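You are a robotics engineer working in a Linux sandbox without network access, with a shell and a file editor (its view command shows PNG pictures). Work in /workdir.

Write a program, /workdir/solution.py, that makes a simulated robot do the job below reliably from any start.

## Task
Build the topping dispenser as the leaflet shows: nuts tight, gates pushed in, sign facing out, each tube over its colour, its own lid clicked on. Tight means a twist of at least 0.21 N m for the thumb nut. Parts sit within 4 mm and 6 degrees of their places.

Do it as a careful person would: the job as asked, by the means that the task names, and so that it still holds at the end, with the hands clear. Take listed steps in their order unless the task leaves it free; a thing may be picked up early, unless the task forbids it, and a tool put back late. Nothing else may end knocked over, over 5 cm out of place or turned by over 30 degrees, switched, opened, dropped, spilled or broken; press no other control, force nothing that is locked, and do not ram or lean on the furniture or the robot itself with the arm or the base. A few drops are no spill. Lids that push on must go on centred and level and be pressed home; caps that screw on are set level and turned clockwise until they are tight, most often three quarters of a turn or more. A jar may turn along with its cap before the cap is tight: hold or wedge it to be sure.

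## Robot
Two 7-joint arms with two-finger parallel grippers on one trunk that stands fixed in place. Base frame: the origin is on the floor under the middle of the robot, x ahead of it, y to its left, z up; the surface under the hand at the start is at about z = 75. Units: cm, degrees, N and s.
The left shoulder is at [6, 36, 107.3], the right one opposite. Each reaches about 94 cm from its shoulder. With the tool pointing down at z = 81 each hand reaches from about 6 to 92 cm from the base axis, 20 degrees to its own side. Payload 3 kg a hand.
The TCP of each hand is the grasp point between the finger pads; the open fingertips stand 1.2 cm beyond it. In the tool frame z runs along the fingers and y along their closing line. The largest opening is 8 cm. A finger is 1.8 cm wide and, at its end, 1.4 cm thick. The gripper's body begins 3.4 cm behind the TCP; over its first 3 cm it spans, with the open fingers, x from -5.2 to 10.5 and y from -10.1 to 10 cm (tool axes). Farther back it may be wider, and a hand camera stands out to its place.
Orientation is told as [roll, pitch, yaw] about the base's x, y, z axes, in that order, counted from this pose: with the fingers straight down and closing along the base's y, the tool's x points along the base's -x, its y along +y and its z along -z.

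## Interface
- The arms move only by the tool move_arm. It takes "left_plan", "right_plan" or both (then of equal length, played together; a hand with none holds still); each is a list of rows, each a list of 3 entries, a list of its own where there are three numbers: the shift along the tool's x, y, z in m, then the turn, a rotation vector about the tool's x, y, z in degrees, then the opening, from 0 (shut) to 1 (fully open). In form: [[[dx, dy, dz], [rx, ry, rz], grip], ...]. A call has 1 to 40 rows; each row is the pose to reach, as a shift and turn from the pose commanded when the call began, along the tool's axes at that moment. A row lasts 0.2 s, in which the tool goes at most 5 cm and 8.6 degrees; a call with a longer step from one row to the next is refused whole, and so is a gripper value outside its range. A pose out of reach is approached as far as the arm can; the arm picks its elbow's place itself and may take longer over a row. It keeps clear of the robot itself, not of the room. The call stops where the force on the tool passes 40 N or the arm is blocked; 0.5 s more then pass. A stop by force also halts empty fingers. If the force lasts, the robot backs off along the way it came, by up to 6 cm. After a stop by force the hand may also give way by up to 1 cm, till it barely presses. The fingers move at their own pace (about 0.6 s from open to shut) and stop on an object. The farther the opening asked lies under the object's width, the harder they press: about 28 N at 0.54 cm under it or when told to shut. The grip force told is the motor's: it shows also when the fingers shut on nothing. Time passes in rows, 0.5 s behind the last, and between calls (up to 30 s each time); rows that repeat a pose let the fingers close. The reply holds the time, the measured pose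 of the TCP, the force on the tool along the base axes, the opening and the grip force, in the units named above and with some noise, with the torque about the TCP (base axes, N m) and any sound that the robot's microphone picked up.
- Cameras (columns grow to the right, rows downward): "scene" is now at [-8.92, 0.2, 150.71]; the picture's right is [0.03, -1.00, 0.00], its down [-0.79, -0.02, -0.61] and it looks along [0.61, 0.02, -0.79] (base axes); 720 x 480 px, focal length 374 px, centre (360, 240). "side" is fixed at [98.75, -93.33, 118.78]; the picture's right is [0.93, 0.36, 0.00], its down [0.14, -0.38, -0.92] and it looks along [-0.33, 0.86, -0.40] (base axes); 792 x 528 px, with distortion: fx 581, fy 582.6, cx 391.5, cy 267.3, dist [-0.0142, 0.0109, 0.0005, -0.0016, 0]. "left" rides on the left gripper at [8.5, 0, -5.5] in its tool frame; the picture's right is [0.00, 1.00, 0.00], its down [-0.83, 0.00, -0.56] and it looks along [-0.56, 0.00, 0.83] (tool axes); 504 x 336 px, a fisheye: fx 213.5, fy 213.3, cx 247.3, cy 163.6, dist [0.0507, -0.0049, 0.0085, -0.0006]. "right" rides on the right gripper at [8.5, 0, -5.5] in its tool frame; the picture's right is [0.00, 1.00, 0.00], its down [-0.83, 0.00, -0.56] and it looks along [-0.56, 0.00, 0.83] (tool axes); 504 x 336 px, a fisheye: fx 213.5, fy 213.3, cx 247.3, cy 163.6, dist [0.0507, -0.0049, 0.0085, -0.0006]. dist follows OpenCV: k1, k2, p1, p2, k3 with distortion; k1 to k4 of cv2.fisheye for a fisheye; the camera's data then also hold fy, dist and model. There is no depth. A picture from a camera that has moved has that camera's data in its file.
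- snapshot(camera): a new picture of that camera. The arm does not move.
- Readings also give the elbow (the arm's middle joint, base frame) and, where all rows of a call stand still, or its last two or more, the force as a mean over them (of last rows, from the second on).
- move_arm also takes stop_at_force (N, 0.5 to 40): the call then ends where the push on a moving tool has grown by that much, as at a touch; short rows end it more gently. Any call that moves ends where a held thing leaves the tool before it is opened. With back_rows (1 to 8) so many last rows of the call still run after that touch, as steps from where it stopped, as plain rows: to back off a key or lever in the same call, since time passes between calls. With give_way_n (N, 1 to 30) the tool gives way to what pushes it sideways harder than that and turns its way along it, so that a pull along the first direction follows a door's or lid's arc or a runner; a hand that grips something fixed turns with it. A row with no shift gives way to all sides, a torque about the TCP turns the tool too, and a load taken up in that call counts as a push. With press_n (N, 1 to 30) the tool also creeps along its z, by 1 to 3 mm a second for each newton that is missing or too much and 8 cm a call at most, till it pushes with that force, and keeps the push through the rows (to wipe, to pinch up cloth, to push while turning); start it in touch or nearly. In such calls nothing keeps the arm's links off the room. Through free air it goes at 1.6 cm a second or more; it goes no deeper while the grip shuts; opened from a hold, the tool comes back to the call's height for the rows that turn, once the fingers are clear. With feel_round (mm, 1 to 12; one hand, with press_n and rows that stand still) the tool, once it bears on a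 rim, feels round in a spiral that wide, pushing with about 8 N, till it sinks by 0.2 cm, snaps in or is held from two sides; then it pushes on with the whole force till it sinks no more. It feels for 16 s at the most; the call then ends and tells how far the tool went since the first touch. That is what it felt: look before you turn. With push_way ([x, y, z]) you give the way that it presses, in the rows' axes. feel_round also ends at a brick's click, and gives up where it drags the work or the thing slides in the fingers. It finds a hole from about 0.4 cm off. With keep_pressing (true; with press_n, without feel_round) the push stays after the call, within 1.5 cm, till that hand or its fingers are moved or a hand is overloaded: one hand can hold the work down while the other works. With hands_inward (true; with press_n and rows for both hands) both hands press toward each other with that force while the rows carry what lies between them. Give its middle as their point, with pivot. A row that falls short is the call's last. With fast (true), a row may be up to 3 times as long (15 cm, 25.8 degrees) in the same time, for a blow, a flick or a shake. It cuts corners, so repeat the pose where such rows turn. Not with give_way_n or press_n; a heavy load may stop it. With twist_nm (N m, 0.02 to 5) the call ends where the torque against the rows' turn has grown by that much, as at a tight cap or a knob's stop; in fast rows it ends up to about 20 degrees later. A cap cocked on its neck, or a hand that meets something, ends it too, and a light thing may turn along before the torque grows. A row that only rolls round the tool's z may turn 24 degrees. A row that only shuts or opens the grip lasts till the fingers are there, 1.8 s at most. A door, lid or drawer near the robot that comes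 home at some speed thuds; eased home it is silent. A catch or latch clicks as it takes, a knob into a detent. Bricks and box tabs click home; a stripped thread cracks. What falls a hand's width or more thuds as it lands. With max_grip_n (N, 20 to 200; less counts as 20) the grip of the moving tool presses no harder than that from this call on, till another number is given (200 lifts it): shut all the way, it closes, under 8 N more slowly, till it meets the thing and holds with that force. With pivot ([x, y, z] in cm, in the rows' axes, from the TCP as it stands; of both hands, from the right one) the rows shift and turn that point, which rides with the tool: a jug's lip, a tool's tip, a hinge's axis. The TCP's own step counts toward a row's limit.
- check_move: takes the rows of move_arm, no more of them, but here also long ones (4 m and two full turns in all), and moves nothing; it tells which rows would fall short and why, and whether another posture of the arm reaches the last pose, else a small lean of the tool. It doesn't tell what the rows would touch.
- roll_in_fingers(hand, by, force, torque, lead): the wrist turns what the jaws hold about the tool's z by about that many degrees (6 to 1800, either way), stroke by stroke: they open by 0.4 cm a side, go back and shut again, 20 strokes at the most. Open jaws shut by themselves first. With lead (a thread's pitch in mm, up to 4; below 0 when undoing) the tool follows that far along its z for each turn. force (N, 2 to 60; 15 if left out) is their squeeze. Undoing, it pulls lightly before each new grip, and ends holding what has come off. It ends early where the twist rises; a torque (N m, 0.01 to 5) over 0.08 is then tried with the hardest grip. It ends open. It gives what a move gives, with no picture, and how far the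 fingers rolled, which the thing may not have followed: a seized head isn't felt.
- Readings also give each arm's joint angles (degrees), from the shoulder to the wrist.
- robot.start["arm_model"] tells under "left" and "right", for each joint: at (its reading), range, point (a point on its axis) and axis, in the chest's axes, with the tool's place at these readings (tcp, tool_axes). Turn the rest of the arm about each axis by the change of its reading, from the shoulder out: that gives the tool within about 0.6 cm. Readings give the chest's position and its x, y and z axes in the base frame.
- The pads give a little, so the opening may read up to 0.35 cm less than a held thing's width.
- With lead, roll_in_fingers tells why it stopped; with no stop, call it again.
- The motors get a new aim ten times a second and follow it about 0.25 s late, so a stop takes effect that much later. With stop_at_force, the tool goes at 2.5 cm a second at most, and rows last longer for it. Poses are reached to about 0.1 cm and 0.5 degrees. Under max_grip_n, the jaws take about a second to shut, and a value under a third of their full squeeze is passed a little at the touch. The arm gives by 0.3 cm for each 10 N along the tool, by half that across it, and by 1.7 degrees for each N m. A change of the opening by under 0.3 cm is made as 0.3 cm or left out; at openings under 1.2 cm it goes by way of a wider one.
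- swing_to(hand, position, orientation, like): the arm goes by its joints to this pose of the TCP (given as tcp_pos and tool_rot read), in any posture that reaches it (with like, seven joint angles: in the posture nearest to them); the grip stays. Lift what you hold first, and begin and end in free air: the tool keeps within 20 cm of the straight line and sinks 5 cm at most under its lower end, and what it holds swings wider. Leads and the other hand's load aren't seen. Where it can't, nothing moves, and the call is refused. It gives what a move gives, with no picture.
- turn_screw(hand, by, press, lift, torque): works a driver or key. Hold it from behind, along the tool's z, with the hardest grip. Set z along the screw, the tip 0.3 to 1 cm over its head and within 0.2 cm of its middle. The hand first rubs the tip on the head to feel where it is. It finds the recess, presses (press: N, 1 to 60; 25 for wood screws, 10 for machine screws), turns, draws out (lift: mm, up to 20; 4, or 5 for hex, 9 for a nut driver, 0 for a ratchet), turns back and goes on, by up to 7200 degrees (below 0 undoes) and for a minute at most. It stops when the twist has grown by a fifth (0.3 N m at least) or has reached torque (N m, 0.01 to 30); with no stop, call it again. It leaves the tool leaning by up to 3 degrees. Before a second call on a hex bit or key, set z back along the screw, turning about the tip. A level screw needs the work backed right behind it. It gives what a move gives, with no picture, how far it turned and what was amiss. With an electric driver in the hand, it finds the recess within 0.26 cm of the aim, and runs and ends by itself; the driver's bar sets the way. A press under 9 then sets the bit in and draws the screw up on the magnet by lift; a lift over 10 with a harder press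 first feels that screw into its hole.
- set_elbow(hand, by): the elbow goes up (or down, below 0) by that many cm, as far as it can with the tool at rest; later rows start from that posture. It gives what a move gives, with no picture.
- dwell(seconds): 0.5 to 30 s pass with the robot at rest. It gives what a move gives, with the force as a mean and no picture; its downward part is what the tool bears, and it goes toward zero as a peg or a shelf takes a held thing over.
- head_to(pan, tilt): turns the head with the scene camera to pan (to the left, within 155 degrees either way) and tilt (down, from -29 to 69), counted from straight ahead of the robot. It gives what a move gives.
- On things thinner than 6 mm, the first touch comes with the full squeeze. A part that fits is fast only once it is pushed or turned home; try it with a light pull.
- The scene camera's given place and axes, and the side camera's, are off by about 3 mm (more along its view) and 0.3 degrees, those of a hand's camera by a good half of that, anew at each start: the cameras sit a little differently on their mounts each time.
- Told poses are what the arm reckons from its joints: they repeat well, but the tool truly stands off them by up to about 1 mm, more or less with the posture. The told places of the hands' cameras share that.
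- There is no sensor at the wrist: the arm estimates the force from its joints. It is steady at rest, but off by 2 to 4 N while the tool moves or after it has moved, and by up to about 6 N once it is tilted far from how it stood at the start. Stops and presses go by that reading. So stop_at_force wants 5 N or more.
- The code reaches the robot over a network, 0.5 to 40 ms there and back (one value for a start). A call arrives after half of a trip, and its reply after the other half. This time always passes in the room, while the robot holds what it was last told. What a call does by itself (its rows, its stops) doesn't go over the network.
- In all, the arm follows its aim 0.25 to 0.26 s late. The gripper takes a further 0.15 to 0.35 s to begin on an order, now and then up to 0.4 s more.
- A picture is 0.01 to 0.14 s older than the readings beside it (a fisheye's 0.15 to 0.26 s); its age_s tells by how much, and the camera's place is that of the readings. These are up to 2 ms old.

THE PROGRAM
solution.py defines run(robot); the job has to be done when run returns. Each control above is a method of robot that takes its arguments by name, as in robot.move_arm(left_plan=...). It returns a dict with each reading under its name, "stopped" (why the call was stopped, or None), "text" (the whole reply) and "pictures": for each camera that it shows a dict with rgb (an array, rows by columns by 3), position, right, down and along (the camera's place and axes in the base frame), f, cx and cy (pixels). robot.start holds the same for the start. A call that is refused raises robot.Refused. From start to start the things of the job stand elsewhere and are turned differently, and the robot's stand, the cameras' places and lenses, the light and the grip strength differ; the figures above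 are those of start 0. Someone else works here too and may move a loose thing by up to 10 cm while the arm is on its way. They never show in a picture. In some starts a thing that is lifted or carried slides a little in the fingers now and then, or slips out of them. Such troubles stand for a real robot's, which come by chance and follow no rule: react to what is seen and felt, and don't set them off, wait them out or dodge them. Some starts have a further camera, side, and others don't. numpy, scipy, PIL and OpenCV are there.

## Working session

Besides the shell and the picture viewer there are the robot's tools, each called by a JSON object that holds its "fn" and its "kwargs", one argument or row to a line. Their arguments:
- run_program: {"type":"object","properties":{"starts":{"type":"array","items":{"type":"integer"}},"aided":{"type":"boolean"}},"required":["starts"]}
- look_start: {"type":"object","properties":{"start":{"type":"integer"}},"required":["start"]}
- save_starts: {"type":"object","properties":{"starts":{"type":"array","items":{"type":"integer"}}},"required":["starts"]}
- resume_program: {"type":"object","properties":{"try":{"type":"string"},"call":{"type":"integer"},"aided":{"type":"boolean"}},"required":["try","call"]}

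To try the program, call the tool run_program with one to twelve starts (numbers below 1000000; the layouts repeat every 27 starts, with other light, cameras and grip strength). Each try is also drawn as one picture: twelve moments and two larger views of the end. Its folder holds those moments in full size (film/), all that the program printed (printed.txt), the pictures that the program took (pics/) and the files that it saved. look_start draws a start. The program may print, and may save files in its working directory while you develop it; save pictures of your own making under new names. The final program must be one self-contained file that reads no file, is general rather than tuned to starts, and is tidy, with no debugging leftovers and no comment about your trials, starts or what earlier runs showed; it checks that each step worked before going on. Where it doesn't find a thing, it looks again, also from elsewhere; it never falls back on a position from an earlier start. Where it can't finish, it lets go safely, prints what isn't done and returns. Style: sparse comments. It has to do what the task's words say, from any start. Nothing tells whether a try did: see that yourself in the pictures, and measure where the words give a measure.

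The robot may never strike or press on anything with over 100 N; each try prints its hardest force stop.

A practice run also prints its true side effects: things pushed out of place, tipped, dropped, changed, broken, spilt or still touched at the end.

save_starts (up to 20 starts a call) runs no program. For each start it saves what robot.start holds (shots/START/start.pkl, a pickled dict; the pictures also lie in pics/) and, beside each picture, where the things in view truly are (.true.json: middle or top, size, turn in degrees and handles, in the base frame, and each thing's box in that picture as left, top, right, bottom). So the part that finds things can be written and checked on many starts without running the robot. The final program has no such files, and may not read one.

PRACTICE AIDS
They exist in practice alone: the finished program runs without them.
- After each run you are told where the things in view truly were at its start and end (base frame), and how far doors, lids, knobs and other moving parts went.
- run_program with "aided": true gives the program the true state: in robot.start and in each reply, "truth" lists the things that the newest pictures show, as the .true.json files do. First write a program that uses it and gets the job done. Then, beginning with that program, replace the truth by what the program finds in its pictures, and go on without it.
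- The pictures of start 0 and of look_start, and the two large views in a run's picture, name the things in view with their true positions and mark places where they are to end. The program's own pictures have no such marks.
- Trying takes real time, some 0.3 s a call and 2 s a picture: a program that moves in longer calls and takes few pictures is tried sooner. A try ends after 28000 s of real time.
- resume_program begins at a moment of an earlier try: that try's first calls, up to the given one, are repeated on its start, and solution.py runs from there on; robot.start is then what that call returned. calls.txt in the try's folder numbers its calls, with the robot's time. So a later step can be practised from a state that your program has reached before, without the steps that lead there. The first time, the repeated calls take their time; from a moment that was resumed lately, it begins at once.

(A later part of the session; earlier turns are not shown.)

```bash
cd /workdir && cat src/50_arm.py
```

```text
# ---------------------------------------------------------------- arms

FINGERS_DOWN = np.diag([-1.0, 1.0, -1.0, 1.0])
UPPER_ARM, FOREARM, FOREARM_KINK = 32.66, 39.28, np.radians(12.1)
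WRIST_OFFSET, FLANGE_TO_TCP = 8.8, 21.0
FOREARM_BALLS = np.array([(0, 0, 5.7), (0, 4, 5.7), (0, 8, 6), (5, 9, 4.8), (10, 8, 4.6), (15, 6.5, 5), (19, 3.5, 6.2),
                          (23, 0, 6.5), (29, 0, 6.5)])  # back from the wrist, toward the side link, radius
ARM_BALLS = 18
JOINT_MARGINS = (8, 8, 8, 2, 8, 8, 6)
RISES = np.array([0, 3, 6, 10, 15, 21, 28])
DETOURS = (0, 0.4, 1, 0.15)
BULGES = (0, -0.2, 0.2, -0.4, 0.4)
FULLY_OPEN, FINGERTIP = 8.0, 1.2
GENTLE, FIRM = 20, 200
PICTURE_AGE = 0.4


def pointing_down(position, yaw=0.0, pitch=0.0, roll=0.0):
    return shift(*position) @ turn(z=yaw) @ turn(y=pitch) @ turn(x=roll) @ FINGERS_DOWN


def lean_of(tool):
    return 180 - tilt_of(tool)


def balls(points, radius):
    return np.column_stack([points, np.full(len(points), radius)])


@lru_cache(maxsize=None)
def hand_balls(gap):
    """The hand and the last link as balls (x, y, z, radius) in the tool frame."""
    body = [Box(span(2.2), span(10), (-5, -3.5)), Box(span(2.9), span(10), (-10.5, -5.5)),
            Box((-5.1, -3), span(1.5), (-7.7, -4.1)), Box((7.5, 10.4), span(1.4), (-8, -4.7)),
            Box((3, 8), span(1), (-10, -7.5))]
    parts = [balls(solid.skin(1.0), 0.3) for solid in body]
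    for side in SIDES:
        for thickness, z in ((1.4, (-0.9, 1.2)), (1.9, (-1.9, -1.3)), (2.5, (-3.4, -2.2))):
            parts.append(balls(Box(span(0.9), (side * gap / 2, side * (gap / 2 + thickness)), z).skin(0.5), 0))
    parts += [balls([(0, 0, z) for z in (-13, -17, -21, -25)], 5), balls([(-5, 5 * side, -12.6) for side in SIDES], 2.5)]
    return np.vstack(parts)


def coarse(own):
    """Fewer and larger balls for an arm."""
    return np.vstack([own[:-ARM_BALLS:7] + (0, 0, 0, 0.5), own[-ARM_BALLS:]])


def clearance(first, second):
    return (cdist(first[:, :3], second[:, :3]) - first[:, 3:] - second[:, 3]).min()


def over_table(own):
    return (own[:, 2] - own[:, 3]).min() - TABLE_Z


def bulged(path, bulge):
    return [shift(*bulge * np.sin(np.pi * k / len(path))) @ pose for k, pose in enumerate(path, 1)]


class Hand:
    """One arm: its readings, what it holds and where it can go."""

    def __init__(self, rig, name):
        self.rig, self.name = rig, name
        self.side = 1 if name == "left" else -1
        self.shoulder = np.array(rig.reply["chest position"]) + (6, 36 * self.side, 0)
        self.opening = FULLY_OPEN
        picture, told = rig.reply["pictures"][name], np.eye(4)
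        told[:3] = np.column_stack([picture[key] for key in ("right", "down", "along", "position")])
        self.mount = inverse(self.pose) @ told
        self.grey = self.load = self.hold = self.grip = None
        self.failures, self.alone = [], {self: np.eye(4)}
        self.model = {key: np.array(value, float) for key, value in rig.robot.start["arm_model"][name].items()}

    def reading(self, key):
        return np.array(self.rig.reply[f"{self.name}_{key}"], float)

    @property
    def pose(self):
        roll, pitch, yaw = self.reading("tool_rot")
        return pointing_down(self.reading("tcp_pos"), yaw, pitch, roll)

    @property
    def gap(self):
        return float(self.reading("finger_gap"))

    @property
    def rest(self):
        outward = self.side * self.rig.bench.table.pose[1, 3] + TABLE_HALF[1] - 16
        return pointing_down((46, self.side * np.clip(outward, 37, 50), 112))

    def posture(self, pose):
        """The joint angles with the elbow up, the slack to their limits, and the elbow, wrist and forearm axis."""
        along = pose[:3, 2]
        flange = pose[:3, 3] - FLANGE_TO_TCP * along
        crank = unit((flange - self.shoulder) * (1, 1, 0))
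        for _ in range(3):
            offset = flange - WRIST_OFFSET * crank - self.shoulder
            reach, out = np.linalg.norm(offset), unit(offset * (1, 1, 0))
            corner = np.arccos(np.clip((FOREARM ** 2 + reach ** 2 - UPPER_ARM ** 2) / (2 * FOREARM * reach), -1, 1))
            dip = corner - np.arcsin(offset[2] / reach)
            bend = np.arctan2(-along[2], along @ out) - dip - FOREARM_KINK
            slope = dip + FOREARM_KINK + min(bend - 0.2, 0)
            forearm = np.cos(slope) * out - np.sin(slope) * UP
            crank = unit(forearm - along * (forearm @ along))
        wrist = self.shoulder + offset
        elbow = wrist + FOREARM * (np.sin(dip) * UP - np.cos(dip) * out)
        left = np.array([-out[1], out[0], 0])
        lift = np.degrees(np.arctan2((elbow - self.shoulder) @ out, elbow[2] - self.shoulder[2])) - 14.6
        twist = np.degrees(np.arctan2(along @ left, -along @ (np.sin(slope) * out + np.cos(slope) * UP)))
        roll = np.degrees(np.arctan2(-crank @ pose[:3, 1], -crank @ pose[:3, 0]))
        joints = [-self.side * np.degrees(np.arctan2(out[1], out[0])), lift, 0, 90 + np.degrees(slope) - lift,
                  -self.side * twist, np.degrees(np.arccos(forearm @ along)), wrapped(self.side * roll + 45) - 45]
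        slack = min(71.7 - reach, reach - 23.5, (np.degrees(bend) - 10) / 3, (80 - abs(twist)) / 5,
                    (140 - joints[5]) / 3, (154 - abs(joints[6] + 45)) / 4)
        return joints, slack, (elbow, wrist, forearm)

    def slack(self, pose):
        return self.posture(pose)[1]

    def chain(self, joints):
        """The tool's pose, and a point and the axis of each joint."""
        frame, points, axes = shift(*self.rig.reply["chest position"]), [], []
        for point, axis, angle in zip(self.model["point"], self.model["axis"], joints - self.model["at"]):
            points.append(apply(frame, point))
            axes.append(frame[:3, :3] @ axis)
            frame = frame @ shift(*point) @ turn(*axis * angle) @ shift(*-point)
        tool = shift(*self.model["tcp"])
        tool[:3, :3] = self.model["tool_axes"].T
        return frame @ tool, np.array(points), np.array(axes)

    def follow(self, path):
        """The arm's places along a path as the robot's least joint motion leads it, or None near a limit.

        At a joint's limit the robot would throw its elbow aside.
        """
        joints, arms = self.reading("joint angles"), []
        if max(apart(self.pose, path[0])) > 10:
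            joints = np.array(self.posture(path[0])[0])
        low, high = self.model["range"].T
        margins = np.minimum(JOINT_MARGINS, np.minimum(joints - low, high - joints) - 1.5).clip(-0.5)
        for pose in path:
            for _ in range(2 if arms else 6):
                tool, points, axes = self.chain(joints)
                jacobian = np.vstack([np.radians(np.cross(axes, tool[:3, 3] - points)).T, axes.T])
                joints = joints + jacobian.T @ np.linalg.solve(jacobian @ jacobian.T + 1e-4 * np.eye(6),
                                                               difference(tool, pose))
            if (np.minimum(joints - low, high - joints) < margins).any():
                return None
            arms.append((points[3], points[4], axes[4] * np.sign(axes[4] @ (points[4] - points[3]))))
        return arms

    def balls(self, pose, gap, arm=None):
        elbow, wrist, forearm = arm or self.posture(pose)[2]
        aside = self.side * unit(np.cross(pose[:3, 2], forearm))
        link = np.column_stack([wrist + FOREARM_BALLS[:, :2] @ [-forearm, aside], FOREARM_BALLS[:, 2]])
        hand = hand_balls(round(gap, 1)).copy()
        hand[:, :3] = apply(pose, hand[:, :3])
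        return np.vstack([hand, link, balls(elbow + np.outer((-5, 0, 5), unit(np.cross(wrist - elbow, forearm))), 7.3)])


class Passage:
    """A frame's way to a goal.

    The team tells where each tool is in that frame, the hold where the load is, and idle where another hand will be.
    """

    def __init__(self, rig, team, start, goal, load, hold, idle=()):
        self.rig, self.team, self.start, self.goal, self.idle = rig, team, start, goal, dict(idle)
        carried = [load, *rig.bench.riders(load)] if load else []
        self.things = [rig.bench.wall, *rig.bench.others(*carried)]
        self.least_slack = min(0, self.slack(start) - 0.2, self.slack(goal) - 0.2)
        self.cargo, self.lowest = np.zeros((0, 3)), TABLE_Z + 14.5
        if load:
            skins = [apply(hold @ inverse(load.pose), thing.surface(300)) for thing in carried]
            self.cargo = np.vstack(skins)
            hang = max(pose[2, 3] - apply(pose, self.cargo)[:, 2].min() for pose in (start, goal))
            self.lowest = TABLE_Z + 2 + max(hang, np.ptp(apply(start, skins[0])[:, 2]) - 0.3 if len(team) == 1 else 0)

    def slack(self, pose):
        return min(hand.slack(pose @ offset) for hand, offset in self.team.items())

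    def room(self, pose, arms=(None, None), level=True):
        tools = {hand: pose @ offset for hand, offset in self.team.items()}
        own = [hand.balls(tools[hand], max(hand.gap, hand.opening), arm) + (0, 0, 0, 0.01 * level)
               for hand, arm in zip(tools, arms)]
        own.append(balls(apply(pose, self.cargo), 0.01))
        return min(*self.rig.rooms(np.vstack(own), self.things), self.rig.arms_apart({**self.idle, **tools}))

    def passes(self, before, pose, arms, need, level):
        space, midway = self.room(pose, arms, level), nudged(before, difference(before, pose) / 2)
        return space > need and (space == 3 or self.room(midway, arms, level) > need)

    def free(self, up, across, down):
        path = [self.start] + up + across + down
        if min(map(self.slack, path)) <= self.least_slack:
            return False
        arms = [hand.follow([pose @ offset for pose in path]) for hand, offset in self.team.items()]
        if not all(arms):
            return False
        states = list(zip(path, zip(*arms)))
        aloft = min(self.room(*states[k]) for k in (len(up), -len(down) - 1))
        needs = ([(min(0.2, self.room(*states[0], False) - 0.3), False)] * len(up)
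                 + [(np.clip(aloft - 0.3, 0.2, 1.2), True)] * len(across)
                 + [(np.clip(self.room(*states[-1], False) - 0.3, 0, 0.2), False)] * len(down))
        return all(self.passes(before, *state, *need) for before, state, need in zip(path, states[1:], needs))

    def rise(self, pose, height):
        way = between(pose, raised(pose, max(height - pose[2, 3], 0)), 2.6 / len(self.team), 7)
        return list(itertools.takewhile(lambda each: self.slack(each) > self.least_slack + 0.1, [pose] + way))

    def ceiling(self, pose, height):
        """A pose raised toward a height as far as the arms reach."""
        for step in (16, 8, 4, 2, 1, 0.5):
            higher = raised(pose, np.clip(height - pose[2, 3], 0, step))
            pose = higher if self.slack(higher) > 0.4 else pose
        return pose

    def level_way(self):
        """A way up, across and down that keeps clear of everything, or None."""
        home, pace = np.mean([hand.shoulder[:2] for hand in self.team], axis=0) * 0.6 + (56, 0), 1 / len(self.team)
        for detour, height, long_way in itertools.product(DETOURS, self.lowest + RISES, (0, 1)):
            up, down = self.rise(self.start, height), self.rise(self.goal, height)[::-1]
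            across = between(up[-1], down[0], (2.8 if detour else 3.8) * pace, 7.5 * pace, long_way)
            if detour:
                bulge = np.append(home - across[len(across) // 2][:2, 3], 0) * detour
                track = bulged(across + across[-1:] * int(np.linalg.norm(bulge) * 2 - len(across)), bulge)
                across = through([up[-1], *[self.ceiling(pose, height) for pose in track[:-1]], down[0]], 4.2 * pace, 7.5 * pace)
            if self.free(up[1:], across, down[1:]):
                return up[1:] + across + down[1:]
        return None

    def floor(self, pose):
        """The least height at which a pose has room, also for a load that has slid down a little."""
        need = min(self.room(pose) - 0.3, 2.2)
        lower = (raised(pose, height - pose[2, 3]) for height in np.arange(self.lowest, pose[2, 3], 1.5))
        height = next((low for low in lower if self.slack(low) > self.least_slack and self.room(low) > need), pose)[2, 3]
        return min(height + min((height - self.lowest) / 4, 1.5), pose[2, 3])

    def sagging(self, track):
        """The way up, across and down under a level track that rises as late and sinks as early as it can."""
        heights = np.array([self.start[2, 3], *map(self.floor, track), self.goal[2, 3]])
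        heights = np.minimum(np.maximum.accumulate(heights), np.maximum.accumulate(heights[::-1])[::-1])
        corners = [raised(pose, height - pose[2, 3]) for pose, height in zip(track, heights[1:])]
        return (through([self.start, corners[0]], 2.6, 7), through(corners, 0.6, 1.1)[::-7][::-1],
                through([corners[-1], self.goal], 2.6, 7))

    def hazard(self, path):
        edges = sum(not on_table(self.rig.bench.table, pose[:3, 3], 8) for pose in path)
        return 3 * edges + sum(np.clip(pose[2, 3] - self.lowest, 0.3, 8) for pose in path)

    def low_way(self):
        """A way on which the load would have little to fall and is off the table's edges, or None."""
        path = self.level_way()
        if path is None:
            return None
        top, aside = max(pose[2, 3] for pose in path), np.cross(UP, (self.goal - self.start)[:3, 3])
        level = [raised(pose, top - pose[2, 3]) for pose in [self.start] + path]
        track = through(level, 2, 4)
        ways = [self.sagging(level[:1] + bulged(track, share * aside)) for share in BULGES if track and top > self.lowest + 2]
        return next((sum(way, []) for way in sorted(ways, key=lambda way: self.hazard(sum(way, []))) if self.free(*way)), path)


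class Rig:
    """The robot: its plain moves, its pictures and its ways round the things on the bench."""

    def __init__(self, robot):
        self.robot, self.reply = robot, dict(robot.start)
        self.hands = [Hand(self, "left"), Hand(self, "right")]
        self.bench, self.lost, self.heard = None, [], ""

    def other(self, hand):
        return self.hands[hand is self.hands[0]]

    def call(self, control, **arguments):
        try:
            reply = getattr(self.robot, control)(**arguments)
        except self.robot.Refused as refusal:
            raise Trouble(f"{control} was refused: {refusal}") from None
        self.reply.update(reply)
        self.heard += "".join(line for line in reply["text"].splitlines() if line.startswith("heard"))
        for hand in self.hands:
            if hand.load:
                self.bench.relocate(hand.load, hand.pose @ hand.hold)
        return reply

    def plans(self, paths):
        length, plans = max(map(len, paths.values())), {}
        for hand, path in paths.items():
            back = inverse(hand.pose)
            steps = [back @ path[min(k, len(path) - 1)] for k in range(length)]
            plans[f"{hand.name}_plan"] = [[(step[:3, 3] / 100).tolist(), rotvec(step).tolist(),
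                                           float(np.clip(hand.opening / FULLY_OPEN, 0, 1))] for step in steps]
        return plans

    def safe(self, hand, path, room):
        """Whether a path keeps the joints off their limits and the arm off the tall things."""
        arms = hand.follow(path)
        if not arms or not self.bench:
            return bool(arms)
        rooms = [self.rooms(hand.balls(pose, 0, arm)[-ARM_BALLS:], self.bench.tall).min() for pose, arm in zip(path, arms)]
        return min(rooms) > min(room, rooms[0] - 0.2)

    def play(self, paths, **options):
        """Runs the hands along their paths. Tells whether a touch that was asked for has ended the move."""
        for hand, path in paths.items():
            if not self.safe(hand, [hand.pose] + path, 0.2):
                self.raise_elbow(hand, 0)
                if not self.safe(hand, [hand.pose] + path, -0.4):
                    hand.failures.append(path[-1])
                    raise Trouble("a move wouldn't be safe for the arm")
        for first in range(0, max(map(len, paths.values())), 40):
            part = {hand: path[first:first + 40] or [hand.pose] for hand, path in paths.items()}
            reply = self.call("move_arm", **self.plans(part), **options)
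            stopped = reply["stopped"]
            for hand in paths:
                if hand.load and (hand.gap < 0.35 * hand.grip.width or "left the tool" in (stopped or "")):
                    self.bench.drop(hand.load)
                    self.lost.append(hand.load)
                    hand.load = None
                    raise Trouble(f"the {self.lost[-1].kind.name} has slipped")
            if "out of reach" in reply["text"]:
                raise Trouble("a pose was out of reach")
            if stopped and not options:
                raise Trouble(f"a move was stopped: {stopped}")
            if stopped:
                return True
        return False

    def move(self, hand, goal, step=2.5, **options):
        return self.play({hand: between(hand.pose, goal, step, 7)}, **options)

    def settle_at(self, hand, goal, points=((0, 0, 0),), way=UP):
        """Moves to a pose, and again till some points in the tool frame are on their lines along the way."""
        for tolerance in (0.05, 0.05, 0.06, 0.07, 0.08, 0.1):
            self.move(hand, goal)
            error = np.linalg.norm(np.cross(apply(hand.pose, points) - apply(goal, points), way), axis=1).max()
            if error < tolerance:
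                break
        if tolerance > 0.07: log("   settle", tolerance, error)  #DEV

    def set_jaws(self, hand, opening, squeeze=FIRM):
        hand.opening = min(opening, FULLY_OPEN)
        if all(self.play({hand: [hand.pose] * 3}, max_grip_n=squeeze) for _ in range(3)):
            raise Trouble("the fingers are blocked")

    def carry(self, team, path, **options):
        return self.play({hand: [pose @ offset for pose in path] for hand, offset in team.items()}, **options)

    def look(self, hand):
        time.sleep(PICTURE_AGE)
        picture = self.call("snapshot", camera=hand.name)["pictures"][hand.name]
        view = View(picture, hand.pose, hand.mount, hand.gap, hand.grey)
        view.carried = [(hand.load.kind.shape, hand.load.pose)] if hand.load else []
        return view

    def rooms(self, own, things):
        """The distances of some balls, up to 3 cm, from each thing. Those of the fingers count threefold."""
        rooms = np.full(len(things), 3.0)
        for k, thing in enumerate(things):
            offsets = own[:, :3] - thing.centre
            near = own[np.einsum("ij,ij->i", offsets, offsets) < (thing.kind.shape.radius + own[:, 3] + 3) ** 2]
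            if len(near):
                rooms[k] = ((thing.distance(near[:, :3]) - near[:, 3]) * np.where(near[:, 3], 1, 3)).min(initial=3)
        return rooms

    def free_above(self, own, things, room):
        """Whether some balls have room on their way straight up."""
        return all(self.rooms(own + (0, 0, height, 0), things).min() > room for height in spread(0, 12, 1.2))

    def arms_apart(self, poses):
        return clearance(*[coarse(hand.balls(poses.get(hand, hand.pose), hand.opening)) for hand in self.hands])

    def route(self, team, start, goal, load=None, hold=np.eye(4), idle=()):
        return Passage(self, team, start, goal, load, hold, idle).level_way()

    def file_in(self, goals):
        """An order in which the hands can go from their rests to their goals, or None."""
        return next(((first, second) for first, second in itertools.permutations(goals)
                     if self.route(first.alone, first.rest, goals[first], idle={second: second.rest})
                     and self.route(second.alone, second.rest, goals[second], idle={first: goals[first]})), None)

    def stops(self, hand, start, goal, load=None, hold=np.eye(4), idle=()):
        """The poses at which a hand halts on its way to a goal, to bring its elbow up again, or None."""
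        for stops in ([goal], [raised(goal, 11), goal], [raised(start, 11), raised(goal, 11), goal], [hand.rest, goal]):
            if all(hand.slack(stop) > 0 for stop in stops[:-1]) and all(
                    self.route(hand.alone, *leg, load, hold, idle) for leg in zip([start] + stops, stops)):
                return stops
        return None

    def raise_elbow(self, hand, tolerance=0.7):
        upright = hand.posture(hand.pose)[2]
        if (upright[0][2] - hand.chain(hand.reading("joint angles"))[1][3, 2] > tolerance
                and self.rooms(hand.balls(hand.pose, 0)[-ARM_BALLS:], [self.bench.wall, *self.bench.things]).min() > 0.5):
            self.call("set_elbow", hand=hand.name, by=15)
            log("   elbow", hand.chain(hand.reading("joint angles"))[1][3] - upright[0], hand.reading("joint angles"))  #DEV

    def travel(self, hand, goal, opening=None):
        self.raise_elbow(hand)
        for stop in self.stops(hand, hand.pose, goal, hand.load, hand.hold) or [goal]:
            passage = Passage(self, hand.alone, hand.pose, stop, hand.load, hand.hold)
            path = passage.low_way() if hand.load else passage.level_way()
            if hand.load and path: log("  carry", [int(p[2, 3] - passage.lowest + 0.5) for p in path], [int(p[2, 3] - passage.lowest + 0.5) for p in passage.level_way()] if _S["file"] is None else "")  #DEV
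            if path is None:
                raise Trouble(f"the {hand.name} hand has no free way")
            self.play({hand: path + [stop]})
            self.raise_elbow(hand)
        if opening not in (None, hand.opening):
            self.set_jaws(hand, opening)

    def park(self, hand):
        """Brings an arm to rest, straightening it farther in first if its elbow would meet the wall."""
        inner = shift(8, -14 * hand.side, 0) @ hand.rest
        direct = self.route(hand.alone, hand.pose, hand.rest) or not self.stops(hand, hand.pose, inner)
        for pose in [hand.rest] if direct else [inner, hand.rest]:
            if max(apart(hand.pose, pose)) > 3:
                self.travel(hand, pose)
            if np.abs(hand.reading("joint angles") - hand.posture(pose)[0]).max() > (15 if direct else 5):
                self.straighten(hand, pose[:3, 3])

    def straighten(self, hand, position):
        """Points the tool straight down in free air, with the elbow up."""
        self.call("swing_to", hand=hand.name, position=position.tolist(), orientation=[0, 0, 0],
                  like=[float(angle) for angle in hand.posture(pointing_down(position))[0]])

    def make_ready(self, hand):
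        """Gets the other arm out of the way, and straightens this one if its elbow has wandered."""
        self.park(self.other(hand))
        if abs(hand.reading("joint angles")[2]) > 25:
            self.park(hand)
```

```bash
cd /workdir && for r in 036_start85 039_start122 042_start141 042_start142; do echo == $r; grep -B3 "sign.* has slipped" runs/$r/log.txt | cut -c1-150; cat runs/$r/printed.txt | tail -1 | cut -c1-150; done; for r in runs/04[257]_*; do grep -A14 "take sign holder" $r/log.txt | grep -m1 carry | sed 's/.*carry//' | python -c "
import sys
t=sys.stdin.read().strip()
print(max(eval(t)) if t else '-',end=' ')"; done; echo; for r in 034_start35 036_start81 042_start134 042_start137 042_start139 042_start144 045_start151 047_start163 047_start164 047_start165; do echo == $r; grep -B1 -A12 "bridge has slipped" runs/$r/log.txt | grep -E "held thing|searched bridge" | head -2| cut -c1-170; done
```

```text
== 036_start85
[227 632s]     move_arm {'max_grip_n': 200} left [68.55, 9.88, 76.99] F [-1.0, 0.3, -0.3] T [0.05, -0.17, -0.05] gap 1.80 left joints allow a turn abo
[227 632s]   gripped 1.80 41.3 [-1.   0.3 -0.3] [ 0.05 -0.04  0.04  0.41  0.07  0.04]
[228 633s]     move_arm {} left [68.48, 9.93, 78.98] F [-1.0, 0.1, -0.1] T [0.06, -0.16, -0.14] gap 0.31 left joints allow a turn about the tool's z o
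[228 633s] TROUBLE the sign holder has slipped
== 039_start122
[1040 3410s]     move_arm {'max_grip_n': 200} right [60.55, -23.72, 76.99] F [-0.3, 0.0, 3.5] T [-0.01, 0.02, 0.09] gap 1.80 right joints allow a turn
[1040 3410s]   gripped 1.80 33.8 [-0.3  0.   3.5] [ 0.02  0.02  0.04 -0.18  0.22  0.09]
[1041 3411s]     move_arm {} right [60.52, -23.72, 77.8] F [0.7, -0.1, -2.5] T [0.17, 0.11, -0.06] gap 1.80 right joints allow a turn about the tool's
[1041 3411s] TROUBLE the sign holder has slipped
== 042_start141
[933 3783s]     move_arm {'max_grip_n': 200} right [48.03, -28.14, 76.94] F [-1.9, 0.1, 1.2] T [0.12, -0.2, 0.12] gap 1.80 right joints allow a turn a
[933 3783s]   gripped 1.80 42.8 [-1.9  0.1  1.2] [ 0.01  0.02 -0.01  0.03 -0.2  -0.4 ]
[934 3783s]     move_arm {} right [47.99, -28.21, 78.94] F [-0.7, -0.6, 0.4] T [0.12, -0.16, -0.06] gap 0.00 right joints allow a turn about the tool'
[934 3784s] TROUBLE the sign holder has slipped
== 042_start142
[1159 4466s]   gripped 1.82 25.8 [ 1.6  1.3 -0.6] [ 0.03  0.03 -0.09 -0.38  0.15 -0.14]
[1160 4467s]   carry [0, 0, 0, 0, 0, 0, 0, 0, 0, 0, 0, 0, 0, 1, 1, 1, 1, 1, 1, 1, 1, 1, 1, 1, 1, 1, 1, 1] 
[1161 4468s]     move_arm {} left [68.61, 9.51, 79.24] F [2.0, 1.9, -2.6] T [-0.18, 0.18, 0.09] gap 0.00 left joints allow a turn about the tool's z o
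[1161 4468s] TROUBLE the sign holder has slipped
- 1 1 - 1 3 1 1 1 1 - 1 1 1 1 1 1 - 1 1 - 1 1 1 - - 1 1 1 1 1 - 3 1 1 1 
== 034_start35
[181 319s]     move_arm {} left [62.46, 6.89, 96.85] F [-3.0, -1.2, -0.8] T [0.2, -0.21, 0.04] gap 4.65 left joints allow a turn about the tool's z of: [270.0, -100.0] | 
== 036_start81
[48 261s]     move_arm {} right [70.55, -43.99, 94.6] F [0.9, 0.0, 0.4] T [0.03, 0.12, -0.02] gap 4.64 right joints allow a turn about the tool's z of: [170.0, -220.0] | 
[67 299s]   searched bridge [ 68.63 -36.63  75.86] [('(64.74 -31.55 75.00|108.4 t0.0)', 0.7), ('(62.96 -26.15 75.00|108.4 t0.0)', 0.51), ('(67.15 -38.76 75.00|108.4 t0.0)
== 042_start134
[150 834s]     move_arm {} right [76.97, -2.13, 82.11] F [-0.1, 0.3, 0.3] T [0.16, -0.08, -0.05] gap 2.12 right joints allow a turn about the tool's z of: [110.0, -260.0]
[169 961s]   searched bridge [76.97 -2.13 75.82] [('(76.97 -2.13 75.02|94.7 t0.4)', 1.0), ('(79.60 -2.56 75.00|98.5 t0.0)', 0.64)]
== 042_start137
[47 393s]     move_arm {} right [61.74, -39.75, 85.21] F [0.7, -2.2, -2.7] T [-0.01, 0.2, -0.05] gap 0.30 right joints allow a turn about the tool's z of: [130.0, -270.0]
[66 492s]   searched bridge [ 61.72 -39.75  77.61] [('(61.72 -39.75 76.81|64.4 t0.1)', 1.0), ('(59.65 -38.57 75.00|73.1 t0.0)', 0.67)]
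== 042_start139
[408 1549s]     move_arm {} right [71.63, -6.6, 79.57] F [1.7, 0.1, -1.3] T [0.02, 0.34, -0.19] gap 0.46 right joints allow a turn about the tool's z of: [120.0, -250.0] 
[429 1654s]   searched bridge [71.63 -6.6  75.83] [('(71.63 -6.60 75.03|100.5 t0.1)', 1.0), ('(75.28 -10.04 75.00|95.7 t0.0)', 0.69)]
== 042_start144
[270 1119s]     move_arm {} right [65.51, -16.65, 84.0] F [0.1, 0.5, 0.8] T [-0.04, -0.03, 0.11] gap 0.14 right joints allow a turn about the tool's z of: [220.0, -170.0]
[290 1225s]   searched bridge [ 65.51 -16.69  77.63] [('(65.51 -16.69 76.83|89.8 t0.2)', 1.0), ('(69.77 -22.92 75.00|87.4 t0.0)', 0.69)]
== 045_start151
[163 660s]     move_arm {} left [60.56, 7.05, 96.92] F [0.4, 1.7, 0.8] T [-0.17, -0.11, 0.01] gap 0.26 left joints allow a turn about the tool's z of: [260.0, -100.0] | s
[179 782s]   searched bridge [60.59  7.04 85.07] [('(60.60 7.04 84.27|87.1 t0.4)', 1.0), ('(77.59 -6.08 75.00|97.0 t0.0)', 0.33)]
== 047_start163
[46 295s]     move_arm {} right [58.16, -0.19, 83.24] F [0.1, -0.3, 0.2] T [0.0, 0.03, 0.03] gap 0.32 right joints allow a turn about the tool's z of: [110.0, -280.0] | s
[63 397s]   searched bridge [58.13 -0.19 77.01] [('(58.13 -0.19 76.21|86.7 t0.2)', 1.0), ('(57.80 6.01 75.00|86.8 t0.0)', 0.68)]
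== 047_start164
[202 703s]     move_arm {} right [65.74, -4.5, 92.03] F [1.2, -0.4, 0.9] T [0.16, 0.03, 0.07] gap 1.42 right joints allow a turn about the tool's z of: [200.0, -180.0] | 
== 047_start165
[195 663s]     move_arm {} left [61.93, 8.8, 93.18] F [-0.2, -0.7, -1.6] T [0.05, -0.21, -0.22] gap 0.00 left joints allow a turn about the tool's z of: [260.0, -110.0] |
[211 733s]   searched bridge [61.89  8.8  85.02] [('(61.89 8.80 84.22|81.1 t0.2)', 1.0), ('(52.67 7.41 75.00|-101.3 t0.0)', 0.71)]
```

```bash
cd /workdir && sed -n '/^class View/,$p' src/30_view.py; cat dev/lib.py
```

```text
class View:
    """A picture from a hand's fisheye camera."""

    def __init__(self, picture, tool, mount, gap, grey=None):
        self.tool, self.pose, self.hand = tool, tool @ mount, hand_outline(round(gap, 1))
        self.focal = np.array([picture["f"], picture["fy"]], np.float32)
        self.middle = np.array([picture["cx"], picture["cy"]], np.float32)
        self.lens = np.array([*picture["dist"][::-1], 1], np.float32)
        self.rgb = cv2.GaussianBlur(np.asarray(picture["rgb"], np.float32), (0, 0), 0.6)
        self.grey = np.median(self.rgb[:200, 80:-80], axis=(0, 1)) if grey is None else grey
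        self.carried, self.claims, self.doubt = [], None, 0

    def without(self, things):
        """A copy for searching, in which the edges of known things and the leaflet's print count for little."""
        view, claims = copy.copy(self), np.zeros(self.rgb.shape, np.float32)
        for thing in sorted(things, key=lambda each: each.kind not in (LEAFLET, EASEL_FOOT)):
            if thing.kind in (LEAFLET, EASEL_FOOT):
                cv2.fillConvexPoly(claims, cv2.convexHull(self.project(thing.surface(300)).astype(np.int32)), (0, 0, 0.35))
            match = Matches(self, thing.kind.shape, thing.pose, 2, outlines(things, thing))
            ends = match.pixels[:, None] + (match.normals[:, ::-1] * (2, -2))[:, None] * [[-1], [1]]
            for line, normal in zip(np.round(ends).astype(int).tolist(), match.normals.tolist()):
                cv2.line(claims, *line, (*normal, 0), 2)
        view.claims, view.doubt = claims, 2
        vars(view).pop("plan", None)
        return view

    def novelty(self, pixels, normals=None):
        """How much of the edges at some pixels is not accounted for."""
        if self.claims is None:
            return 1
        claims = cv2.remap(self.claims, pixels.astype(np.float32), None, cv2.INTER_NEAREST)
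        alike = np.linalg.norm(claims[..., :2], axis=2) if normals is None else np.abs((claims[..., :2] * normals).sum(2))
        return 1 - np.maximum(ramp(alike, 0.8, 0.92), claims[..., 2])

    def in_tool_frame(self):
        view = copy.copy(self)
        view.tool, view.pose, view.carried = np.eye(4), inverse(self.tool) @ self.pose, []
        return view

    def remount(self, correction):
        self.pose = self.pose @ correction
        vars(self).pop("plan", None)

    @property
    def eye(self):
        return self.pose[:3, 3]

    def pixels(self, local):
        off_axis = np.hypot(local[..., 0], local[..., 1]) + 1e-6
        angle = np.minimum(np.arctan2(off_axis, local[..., 2]), 1.6)
        scale = angle * np.polyval(self.lens, angle * angle) / off_axis
        return local[..., :2] * scale[..., None] * self.focal + self.middle

    def project(self, points):
        return self.pixels(apply(inverse(self.pose), points))

    def covers(self, pixels, border=3):
        height, width = self.rgb.shape[:2]
        offset = (pixels - self.middle) / self.focal
        return ((pixels[..., 0] > border) & (pixels[..., 0] < width - 1 - border) & (pixels[..., 1] > border)
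                & (pixels[..., 1] < height - 1 - border)
                & (np.hypot(offset[..., 0], offset[..., 1]) < 1.15 - border / self.focal[0]))

    def unhidden(self, points, blockers):
        keep = np.ones(len(points), bool)
        for shape, pose in [(self.hand, self.tool), *self.carried, *blockers]:
            way, offset = points - self.eye, apply(pose, shape.centre) - self.eye
            nearest = way * np.clip(way @ offset / (way ** 2).sum(1), 0, 1)[:, None]
            close = keep & (np.linalg.norm(nearest - offset, axis=1) < shape.radius)
            if close.any():
                keep[close] = ~shape.hides(apply(inverse(pose), points[close]), apply(inverse(pose), self.eye))
        return keep

    def sees(self, points, blockers):
        return self.covers(self.project(points)) & self.unhidden(points, blockers)

    def tones(self, pixels):
        rgb = cv2.remap(self.rgb, pixels.astype(np.float32), None, cv2.INTER_LINEAR)
        return np.log((rgb + 12) / (self.grey + 12))

    def plan_mask(self, things):
        mask = np.ones((2 * PLAN_HALF, 2 * PLAN_HALF), np.uint8)
        for thing in things:
            for corners in thing.kind.shape.hulls:
                rays = apply(thing.pose, corners) - self.eye
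                pixels = rays[:, 1::-1] / np.maximum(-rays[:, 2:], 1) * PLAN_FOCAL + PLAN_HALF
                cv2.fillConvexPoly(mask, cv2.convexHull(np.round(pixels).astype(np.int32)), 0)
        return cv2.erode(mask, None, iterations=2)

    @cached_property
    def plan(self):
        """The picture's colours and edges as if the camera had looked straight down, weighted by steepness."""
        marks = (np.arange(2 * PLAN_HALF, dtype=np.float32) - PLAN_HALF) / PLAN_FOCAL
        rays = np.stack(np.broadcast_arrays(marks[:, None], marks, np.float32(-1)), -1)
        pixels = self.pixels(rays @ self.pose[:3, :3].astype(np.float32))
        few = rays[2::4, 2::4]
        hidden = ~self.unhidden(self.eye + 30 * few.reshape(-1, 3), [])
        hidden = cv2.dilate(hidden.reshape(few.shape[:2]).astype(np.uint8), None).repeat(4, 0).repeat(4, 1)
        weight, tones = (self.covers(pixels) & (hidden == 0)) / (rays ** 2).sum(-1) ** 2, self.tones(pixels)
        layers = {colour: (likeness(colour, tones) * weight * 255 + 0.5).astype(np.uint8) for colour in COLOURS}
        along_x, along_y = [cv2.Scharr(tones, -1, k, 1 - k) / 32 for k in (0, 1)]
        doubled = np.dstack([(along_y ** 2 - along_x ** 2).mean(2), (-2 * along_x * along_y).mean(2)])
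        doubled *= (255 * weight * self.novelty(pixels) / (np.linalg.norm(doubled, axis=2) + 0.02 ** 2))[..., None]
        return dict(layers, weight=(255 * weight + 0.5).astype(np.uint8), edges=np.round(doubled).astype(np.int16))


class Matches:
    """The image edges that lie near the visible edges of a shape."""

    def __init__(self, view, shape, pose, reach, blockers=()):
        edges = PADS.lines[0] if shape is PADS else shape.outline(apply(inverse(pose), view.eye))
        points = apply(pose, edges[:, :3])
        pixels = view.project(points)
        along = view.project(apply(pose, edges[:, :3] + 0.02 * edges[:, 3:6])) - pixels
        length = np.linalg.norm(along, axis=1) + 1e-9
        keep = view.covers(pixels, reach + 2)
        keep &= length > 0.3 * 0.02 * view.focal[0] / np.linalg.norm(points - view.eye, axis=1)
        if shape is not PADS:
            keep[keep] = view.unhidden(points[keep], blockers)
        self.view, self.edges, self.pixels = view, edges[keep], pixels[keep]
        along = along[keep] / length[keep, None]
        self.normals = along[:, ::-1] * [1, -1]
        self.weight = np.minimum(1, length[keep] / 0.02 * shape.step / 4)
        if view.doubt and 0 < len(self.weight) < 900:  # edges that fall on one another count once
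            self.weight /= np.maximum(np.exp(-cdist(self.pixels, self.pixels, "sqeuclidean") / 4) @ self.weight, 1)
        self.offsets = self.gains = self.merits = np.zeros((0, 2 + reach // 3))
        if keep.any():
            self._scan(along, reach)

    def _scan(self, along, reach):
        steps = np.arange(-reach - 1, reach + 1.01, 0.5)
        grid = self.pixels[:, None] + steps[:, None] * self.normals[:, None]
        profile = np.mean([cv2.remap(self.view.rgb, (grid + side * along[:, None]).astype(np.float32), None,
                                     cv2.INTER_CUBIC) for side in (-1.2, 0, 1.2)], axis=0)
        slope = np.sqrt(((profile[:, 2:] - profile[:, :-2]) ** 2).mean(2))
        left, mid, right = slope[:, :-2], slope[:, 1:-1], slope[:, 2:]
        peak = (mid > left) & (mid >= right)
        offsets = steps[2:-2] + np.where(peak, 0.25 * (left - right) / (left - 2 * mid + right - 1e-9), 0)
        power = np.where(peak, mid / (1.5 + 0.015 * profile[:, 2:-2].mean(2)), 0) ** 2
        gains = self.weight[:, None] * power / (power + 1 + 0.1 * cv2.dilate(power, np.ones((1, 13), np.uint8)))
        gains *= self.view.novelty(grid[:, 2:-2], self.normals[:, None])
        strongest = np.argsort(-power, axis=1)[:, :self.offsets.shape[1]]
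        self.offsets, self.gains, self.merits = [np.take_along_axis(values, strongest, 1)
                                                 for values in (offsets, gains, gains * (power / 25) ** 0.3)]

    def across(self, pixels):
        return ((pixels - self.pixels) * self.normals).sum(1)

    def trust(self, moved=0.0, width=1.0):
        return (self.gains * np.exp(-0.5 * ((self.offsets.T - moved).T / width) ** 2)).max(1)


def settle(matches, moved, sigma, prior, widths, starts=1, scatter=1.0):
    """Robust least squares, from some starts, for the change that puts model edges on image edges.

    moved(change) gives the edge points' movements across their edges, one array for each Matches.
    """
    free = np.flatnonzero(sigma)
    base = np.concatenate(moved(0 * sigma))
    jacobian = np.column_stack([(np.concatenate(moved(0.01 * sigma * np.eye(len(sigma))[k])) - base) / 0.01
                                for k in free])
    offsets = np.concatenate([match.offsets for match in matches]) - base[:, None]
    merits = 0.5 * np.concatenate([match.merits for match in matches])
    if starts > 1 and len(base) > 300:
        jacobian, offsets, merits = [thinned(rows, 300) for rows in (jacobian, offsets, merits * len(base) / 300)]
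    centre, rows = prior[free] / sigma[free], np.arange(len(offsets))
    changes = np.random.default_rng(0).normal(0, scatter, (starts, len(free))) * np.linspace(0, 1, starts)[:, None] ** 0.5
    for width in np.repeat(widths, 3):
        misses = (offsets / width).astype(np.float32) - (changes @ jacobian.T / width).astype(np.float32)[..., None]
        pulls = merits.astype(np.float32) * np.exp(-0.5 * np.minimum(misses ** 2, 50))
        trust, target = pulls.max(2), offsets[rows, pulls.argmax(2)]
        scores = trust.sum(1) - (changes - centre) ** 2 @ np.full(len(free), 0.5)
        weighted = trust[:, None] * jacobian.T
        changes = np.linalg.solve(weighted @ jacobian + np.eye(len(free)),
                                  weighted @ target[..., None] + centre[:, None])[..., 0]
    change = 0 * sigma
    change[free] = changes[scores.argmax()] * sigma[free]
    return change


def agreement(matches):
    expected = sum(match.weight.sum() + match.view.doubt for match in matches) + 3
    return sum(match.trust().sum() for match in matches) / expected


def fit(shape, guess, views, sigma, blockers=(), reach=6, about=(0, 0, 0), starts=1, own_axes=False):
    """Refines a pose by its edges, turning it about one of its points. Also gives the share of the edges found."""
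    pose = guess = guess @ shift(*about)
    back, axes = inverse(shift(*about)), np.kron(np.eye(2), guess[:3, :3] if own_axes else np.eye(3))
    rounds = (reach, [3, 2, 1.2][:2 + (starts > 1)], starts, 1), (6, [1.8, 1.2, 0.9], 1 + starts // 6, 0.2), (4, [1, 0.7], 1, 0)
    for search, *options in rounds:
        matches = [Matches(view, shape, pose @ back, search, blockers) for view in views]

        def moved(change):
            return [match.across(match.view.project(apply(nudged(pose, axes @ change) @ back, match.edges[:, :3])))
                    for match in matches]

        pose = nudged(pose, axes @ settle(matches, moved, np.array(sigma, float), difference(pose, guess) @ axes, *options))
    return pose @ back, agreement([Matches(view, shape, pose @ back, 4, blockers) for view in views])


def align_with_fingertips(views):
    """Shifts the camera of some open-handed views so that the fingertips appear where they are."""
    matches = [Matches(view.in_tool_frame(), PADS, np.eye(4), 16) for view in views]

    def trust(error):
        return sum(match.trust(match.across(match.view.project(match.edges[:, :3] + error)), 1.2).sum()
                   for match in matches)

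    marks = spread(-0.6, 0.6, 0.06)
    error = np.array(max(itertools.product((-0.2, 0, 0.2), marks, marks), key=trust))
    for view in views:
        view.remount(shift(*-error @ matches[0].view.pose[:3, :3]))


def calibrate(cameras, things):
    """Corrects cameras, each a list of open-handed views, so that they agree on the things and the fingertips."""
    sigma = np.array([[0.1, 0.1, 0.15, 0.2, 0.2, 0.2]] * len(cameras) + [[0.2, 0.2, 0, 0, 0, 1]] * len(things))
    for widths in ([2.5, 1.8], [1.4, 1], [0.8]):
        sightings = []
        for c, views in enumerate(cameras):
            sightings += [(c, c, Matches(view, PADS, view.tool, 5)) for view in views[:6]]
            for t, thing in enumerate(things, len(cameras)):
                blockers = [(other.kind.shape, other.pose) for other in things if other is not thing]
                sightings += [(c, t, Matches(view, thing.kind.shape, thing.pose, 5, blockers)) for view in views
                              if np.linalg.norm(view.eye - thing.centre) < 50 and tilt_of(thing.pose) < 1
                              and thing.kind.shape.radius < 19]

        def moved(change):
            changes, result = change.reshape(-1, 6), []
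            for c, t, match in sightings:
                pixels = match.pixels
                if changes[[c, t]].any():
                    place = match.view.tool if t == c else nudged(things[t - len(cameras)].pose, changes[t])
                    camera = match.view.pose @ nudged(np.eye(4), changes[c])
                    pixels = match.view.pixels(apply(inverse(camera) @ place, match.edges[:, :3]))
                result.append(match.across(pixels))
            return result

        best = settle([match for _, _, match in sightings], moved, sigma.ravel(), 0 * sigma.ravel(), widths)
        for views, change in zip(cameras, best.reshape(-1, 6)):
            for view in views:
                view.remount(nudged(np.eye(4), change))
        for thing, change in zip(things, best.reshape(-1, 6)[len(cameras):]):
            thing.pose = nudged(thing.pose, change)
import os; os.environ.update(OPENBLAS_NUM_THREADS="1")
import sys,glob,json,time; sys.path.insert(0,'/workdir/dev')
from cam import load
from mont import mont
for _f in sorted(glob.glob('/workdir/src/[0-9]*.py')): exec(compile(open(_f).read(),_f,'exec'))
exec(open('/workdir/dev/harness.py').read())
NAMES={'dispenser stand':STAND,'crumb tray':TRAY,'dispenser bridge':BRIDGE,'topping sign':SIGN,'topping cup':CUP,'valve body':VALVE,'slide gate':GATE,'chocolate chip tube':TUBE,'sprinkle tube':TUBE,'pistachio tube':TUBE}
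def truth(s):
    th=[]
    for f in sorted(glob.glob(f'/workdir/shots/{s}/pics/*.true.json')):
        for t in json.load(open(f))['things']:
            if not any(u['name']==t['name'] and u.get('centre')==t.get('centre') for u in th): th.append(t)
    return th
MOUNT=shift(8.5,0,-5.5)@turn(y=-34.2)@turn(z=90)
def fview(f,gap=8.):
    p=load(f); told=np.eye(4); told[:3]=np.column_stack([p[k] for k in("right","down","along","position")])
    m=shift(*([-.11,-.03,.03] if 'left' in f else [.04,.02,.06]))@MOUNT
    v=View(p,told@inverse(m),m,gap); v.name=f; return v
def sviews(s):
    vs=[fview(f) for f in sorted(glob.glob(f'/workdir/runs/008_start{s}/pics/*t.png')+glob.glob(f'/workdir/runs/01[01]_start{s}/pics/*t.png')) if '000_' not in f]
    for h in('left','right'):
        own=[v for v in vs if h in v.name]; align_with_fingertips(own); g=np.median([v.grey for v in own],0)
        for v in own: v.grey=g
    return vs
SS=(0,1,2,4,5,9,12,14,18,21,23,26)
def bench(s): return undump(pickle.load(open(f'/workdir/benches/{s}.pkl','rb')))
COL={'stand':(0,0,0),'crumb tray':(150,150,150),'bridge':(60,150,200),'cup':(200,200,200),'thumb nut':(40,40,40),'valve body':(200,120,80),'slide gate':(0,120,255),'tube':(160,60,160),'brown lid':(30,60,100),'pink lid':(180,130,255),'green lid':(40,170,40),'rack':(110,190,220),'leaflet':(215,235,215),'easel':(190,215,190),'table':(240,240,240),'wall':(100,100,100)}
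def plot(b,title='',k=3.6,ghosts=()):
    c=b.table.pose[:2,3]; W,H=int(128*k),int(86*k); im=np.full((H,W,3),255,'u1')
    px=lambda p:np.round(np.stack([W/2-(p[...,1]-c[1])*k,H/2-(p[...,0]-c[0])*k],-1)).astype('i4')
    for t in [b.table,b.wall]+b.every(EASEL_FOOT)+[t for t in b.things if t.kind is not EASEL_FOOT]:
        for h in t.kind.shape.hulls: cv2.fillConvexPoly(im,cv2.convexHull(px(apply(t.pose,h))),COL.get(t.kind.name,(0,0,220)))
        if t.kind is STAND: cv2.line(im,*map(tuple,px(apply(t.pose,[(-9,-5,0),(9,-5,0)])).tolist()),(255,255,255),1)
    for t in ghosts: cv2.polylines(im,[cv2.convexHull(px(apply(t.pose,t.kind.shape.hulls[0])))],True,(0,0,255))
    for y in(-36,36): cv2.circle(im,tuple(px(np.array([6,y])).tolist()),int(80*k),(255,180,180))
    cv2.putText(im,str(title),(20,18),0,.6,(0,0,255),2); return im
class FakeRobot:
    Refused=KeyError
    def __init__(s): s.start=pickle.load(open('/workdir/shots/0/start.pkl','rb'))
def offline(b):
    rig=Rig(FakeRobot()); rig.bench=b
    for h in rig.hands: rig.reply[h.name+'_tcp_pos']=h.rest[:3,3].tolist(); rig.reply[h.name+'_tool_rot']=[0,0,0]
    return rig,Planner(rig)
def records(run):
    d=glob.glob(f'/workdir/runs/{run}')[0]; out={}
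    with open(d+'/views.pkl','rb') as f:
        while True:
            try: r=pickle.load(f)
            except EOFError: break
            r['dir']=d; out[r['call']]=r
    return out
def unpickled(f):
    with open(f,'rb') as f:
        while True:
            try: yield pickle.load(f)
            except EOFError: return
@lru_cache(3)
def _jpgs(f): return dict(unpickled(f))
def rview(r):
    p=dict(_jpgs(r['dir']+'/jpg_%02d.pkl'%(r['call']//100))[r['call']]); p['rgb']=cv2.imdecode(np.frombuffer(p['jpg'],'u1'),1)[...,::-1]
    v=View(p,r['tool'],r['mount'],r['gap'],r['grey']); v.truth=p['truth']
    return v,(undump(r['things']) if r['things'] else None)
def grid(v,pose,axis,at,a0,a1,b0,b1,s,gamma=1.,tick=1.):
    i,j={'z':(0,1),'y':(0,2),'x':(1,2)}[axis]; a,b=np.meshgrid(np.arange(a0,a1,1/s),np.arange(b1,b0,-1/s)); Q=np.full(a.shape+(3,),float(at)); Q[...,i]=a; Q[...,j]=b
    im=cv2.remap(v.rgb[...,::-1].copy(),v.project(apply(pose,Q)).astype('f4'),None,cv2.INTER_CUBIC); im=(255*np.clip(im/255,0,1)**gamma).astype('u1')
    A,B=[np.arange(np.ceil(l/tick)*tick,h,tick) for l,h in((a0,a1),(b0,b1))]
    for a in A:
        for b in B: cv2.circle(im,(int(round((a-a0)*s)),int(round((b1-b)*s))),1,(0,0,255),-1)
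        cv2.putText(im,'%g'%a,(int((a-a0)*s)-4,10),0,0.35,(0,0,255))
    for b in B: cv2.putText(im,'%g'%b,(0,int((b1-b)*s)+3),0,0.35,(0,0,255))
    return im
def builder(f):
    b=Builder(FakeRobot()); st=pickle.load(open('/workdir/runs/'+f+'.pkl','rb')); restore(b,st)
    for h in b.rig.hands: b.rig.reply.update({h.name+'_tcp_pos':h.rest[:3,3].tolist(),h.name+'_tool_rot':[0,0,0],h.name+'_joint angles':h.posture(h.rest)[0]})
    b.rig.reply.update(st.get('reply',{})); return b
def why(S,n=6):
    """best near-misses of a site"""
    rig=S.rig; out=[]
    for p,g,h in itertools.product(PITCHES,S.grips,rig.hands):
        for y in g.yaws if g.pitches[0]<=p<=g.pitches[1] else ():
            for sy in S.turns:
                t=sy@tool_on_part(g,y,p)
                if lean_of(t)>S.most_lean+3 or h.slack(t)<-3: continue
                own=h.balls(t,g.width+g.play); r=rig.rooms(own,S.things); o=rig.other(h); ap=rig.rooms(np.vstack([coarse(own)+(0,0,z,0) for z in range(0,26,3)]),rig.bench.tall)
                m={'slack':h.slack(t)-.4,'slack12':h.slack(raised(t,12))-.4,'table':over_table(own)-.1,'self':rig.rooms(own,[S.part])[0]-.1,S.things[r.argmin()].kind.name:r.min()-.35,'arms':rig.arms_apart({h:raised(t,12),o:o.rest})-3,'app_'+rig.bench.tall[ap.argmin()].kind.name:ap.min()-.2}
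                out.append((-sum(min(v,0) for v in m.values()),'%s %s y%d p%d lean%.0f yaw%.0f '%(h.name,np.round(g.centre,1),y,p,lean_of(t),yaw_of(t))+' '.join('%s%.1f'%kv for kv in m.items() if kv[1]<0)))
    print(S.part.kind.name,P(S.part.pose),sum(o[0]==0 for o in out),'open'); [print('  ',o[1]) for o in sorted(out)[:n]]
```

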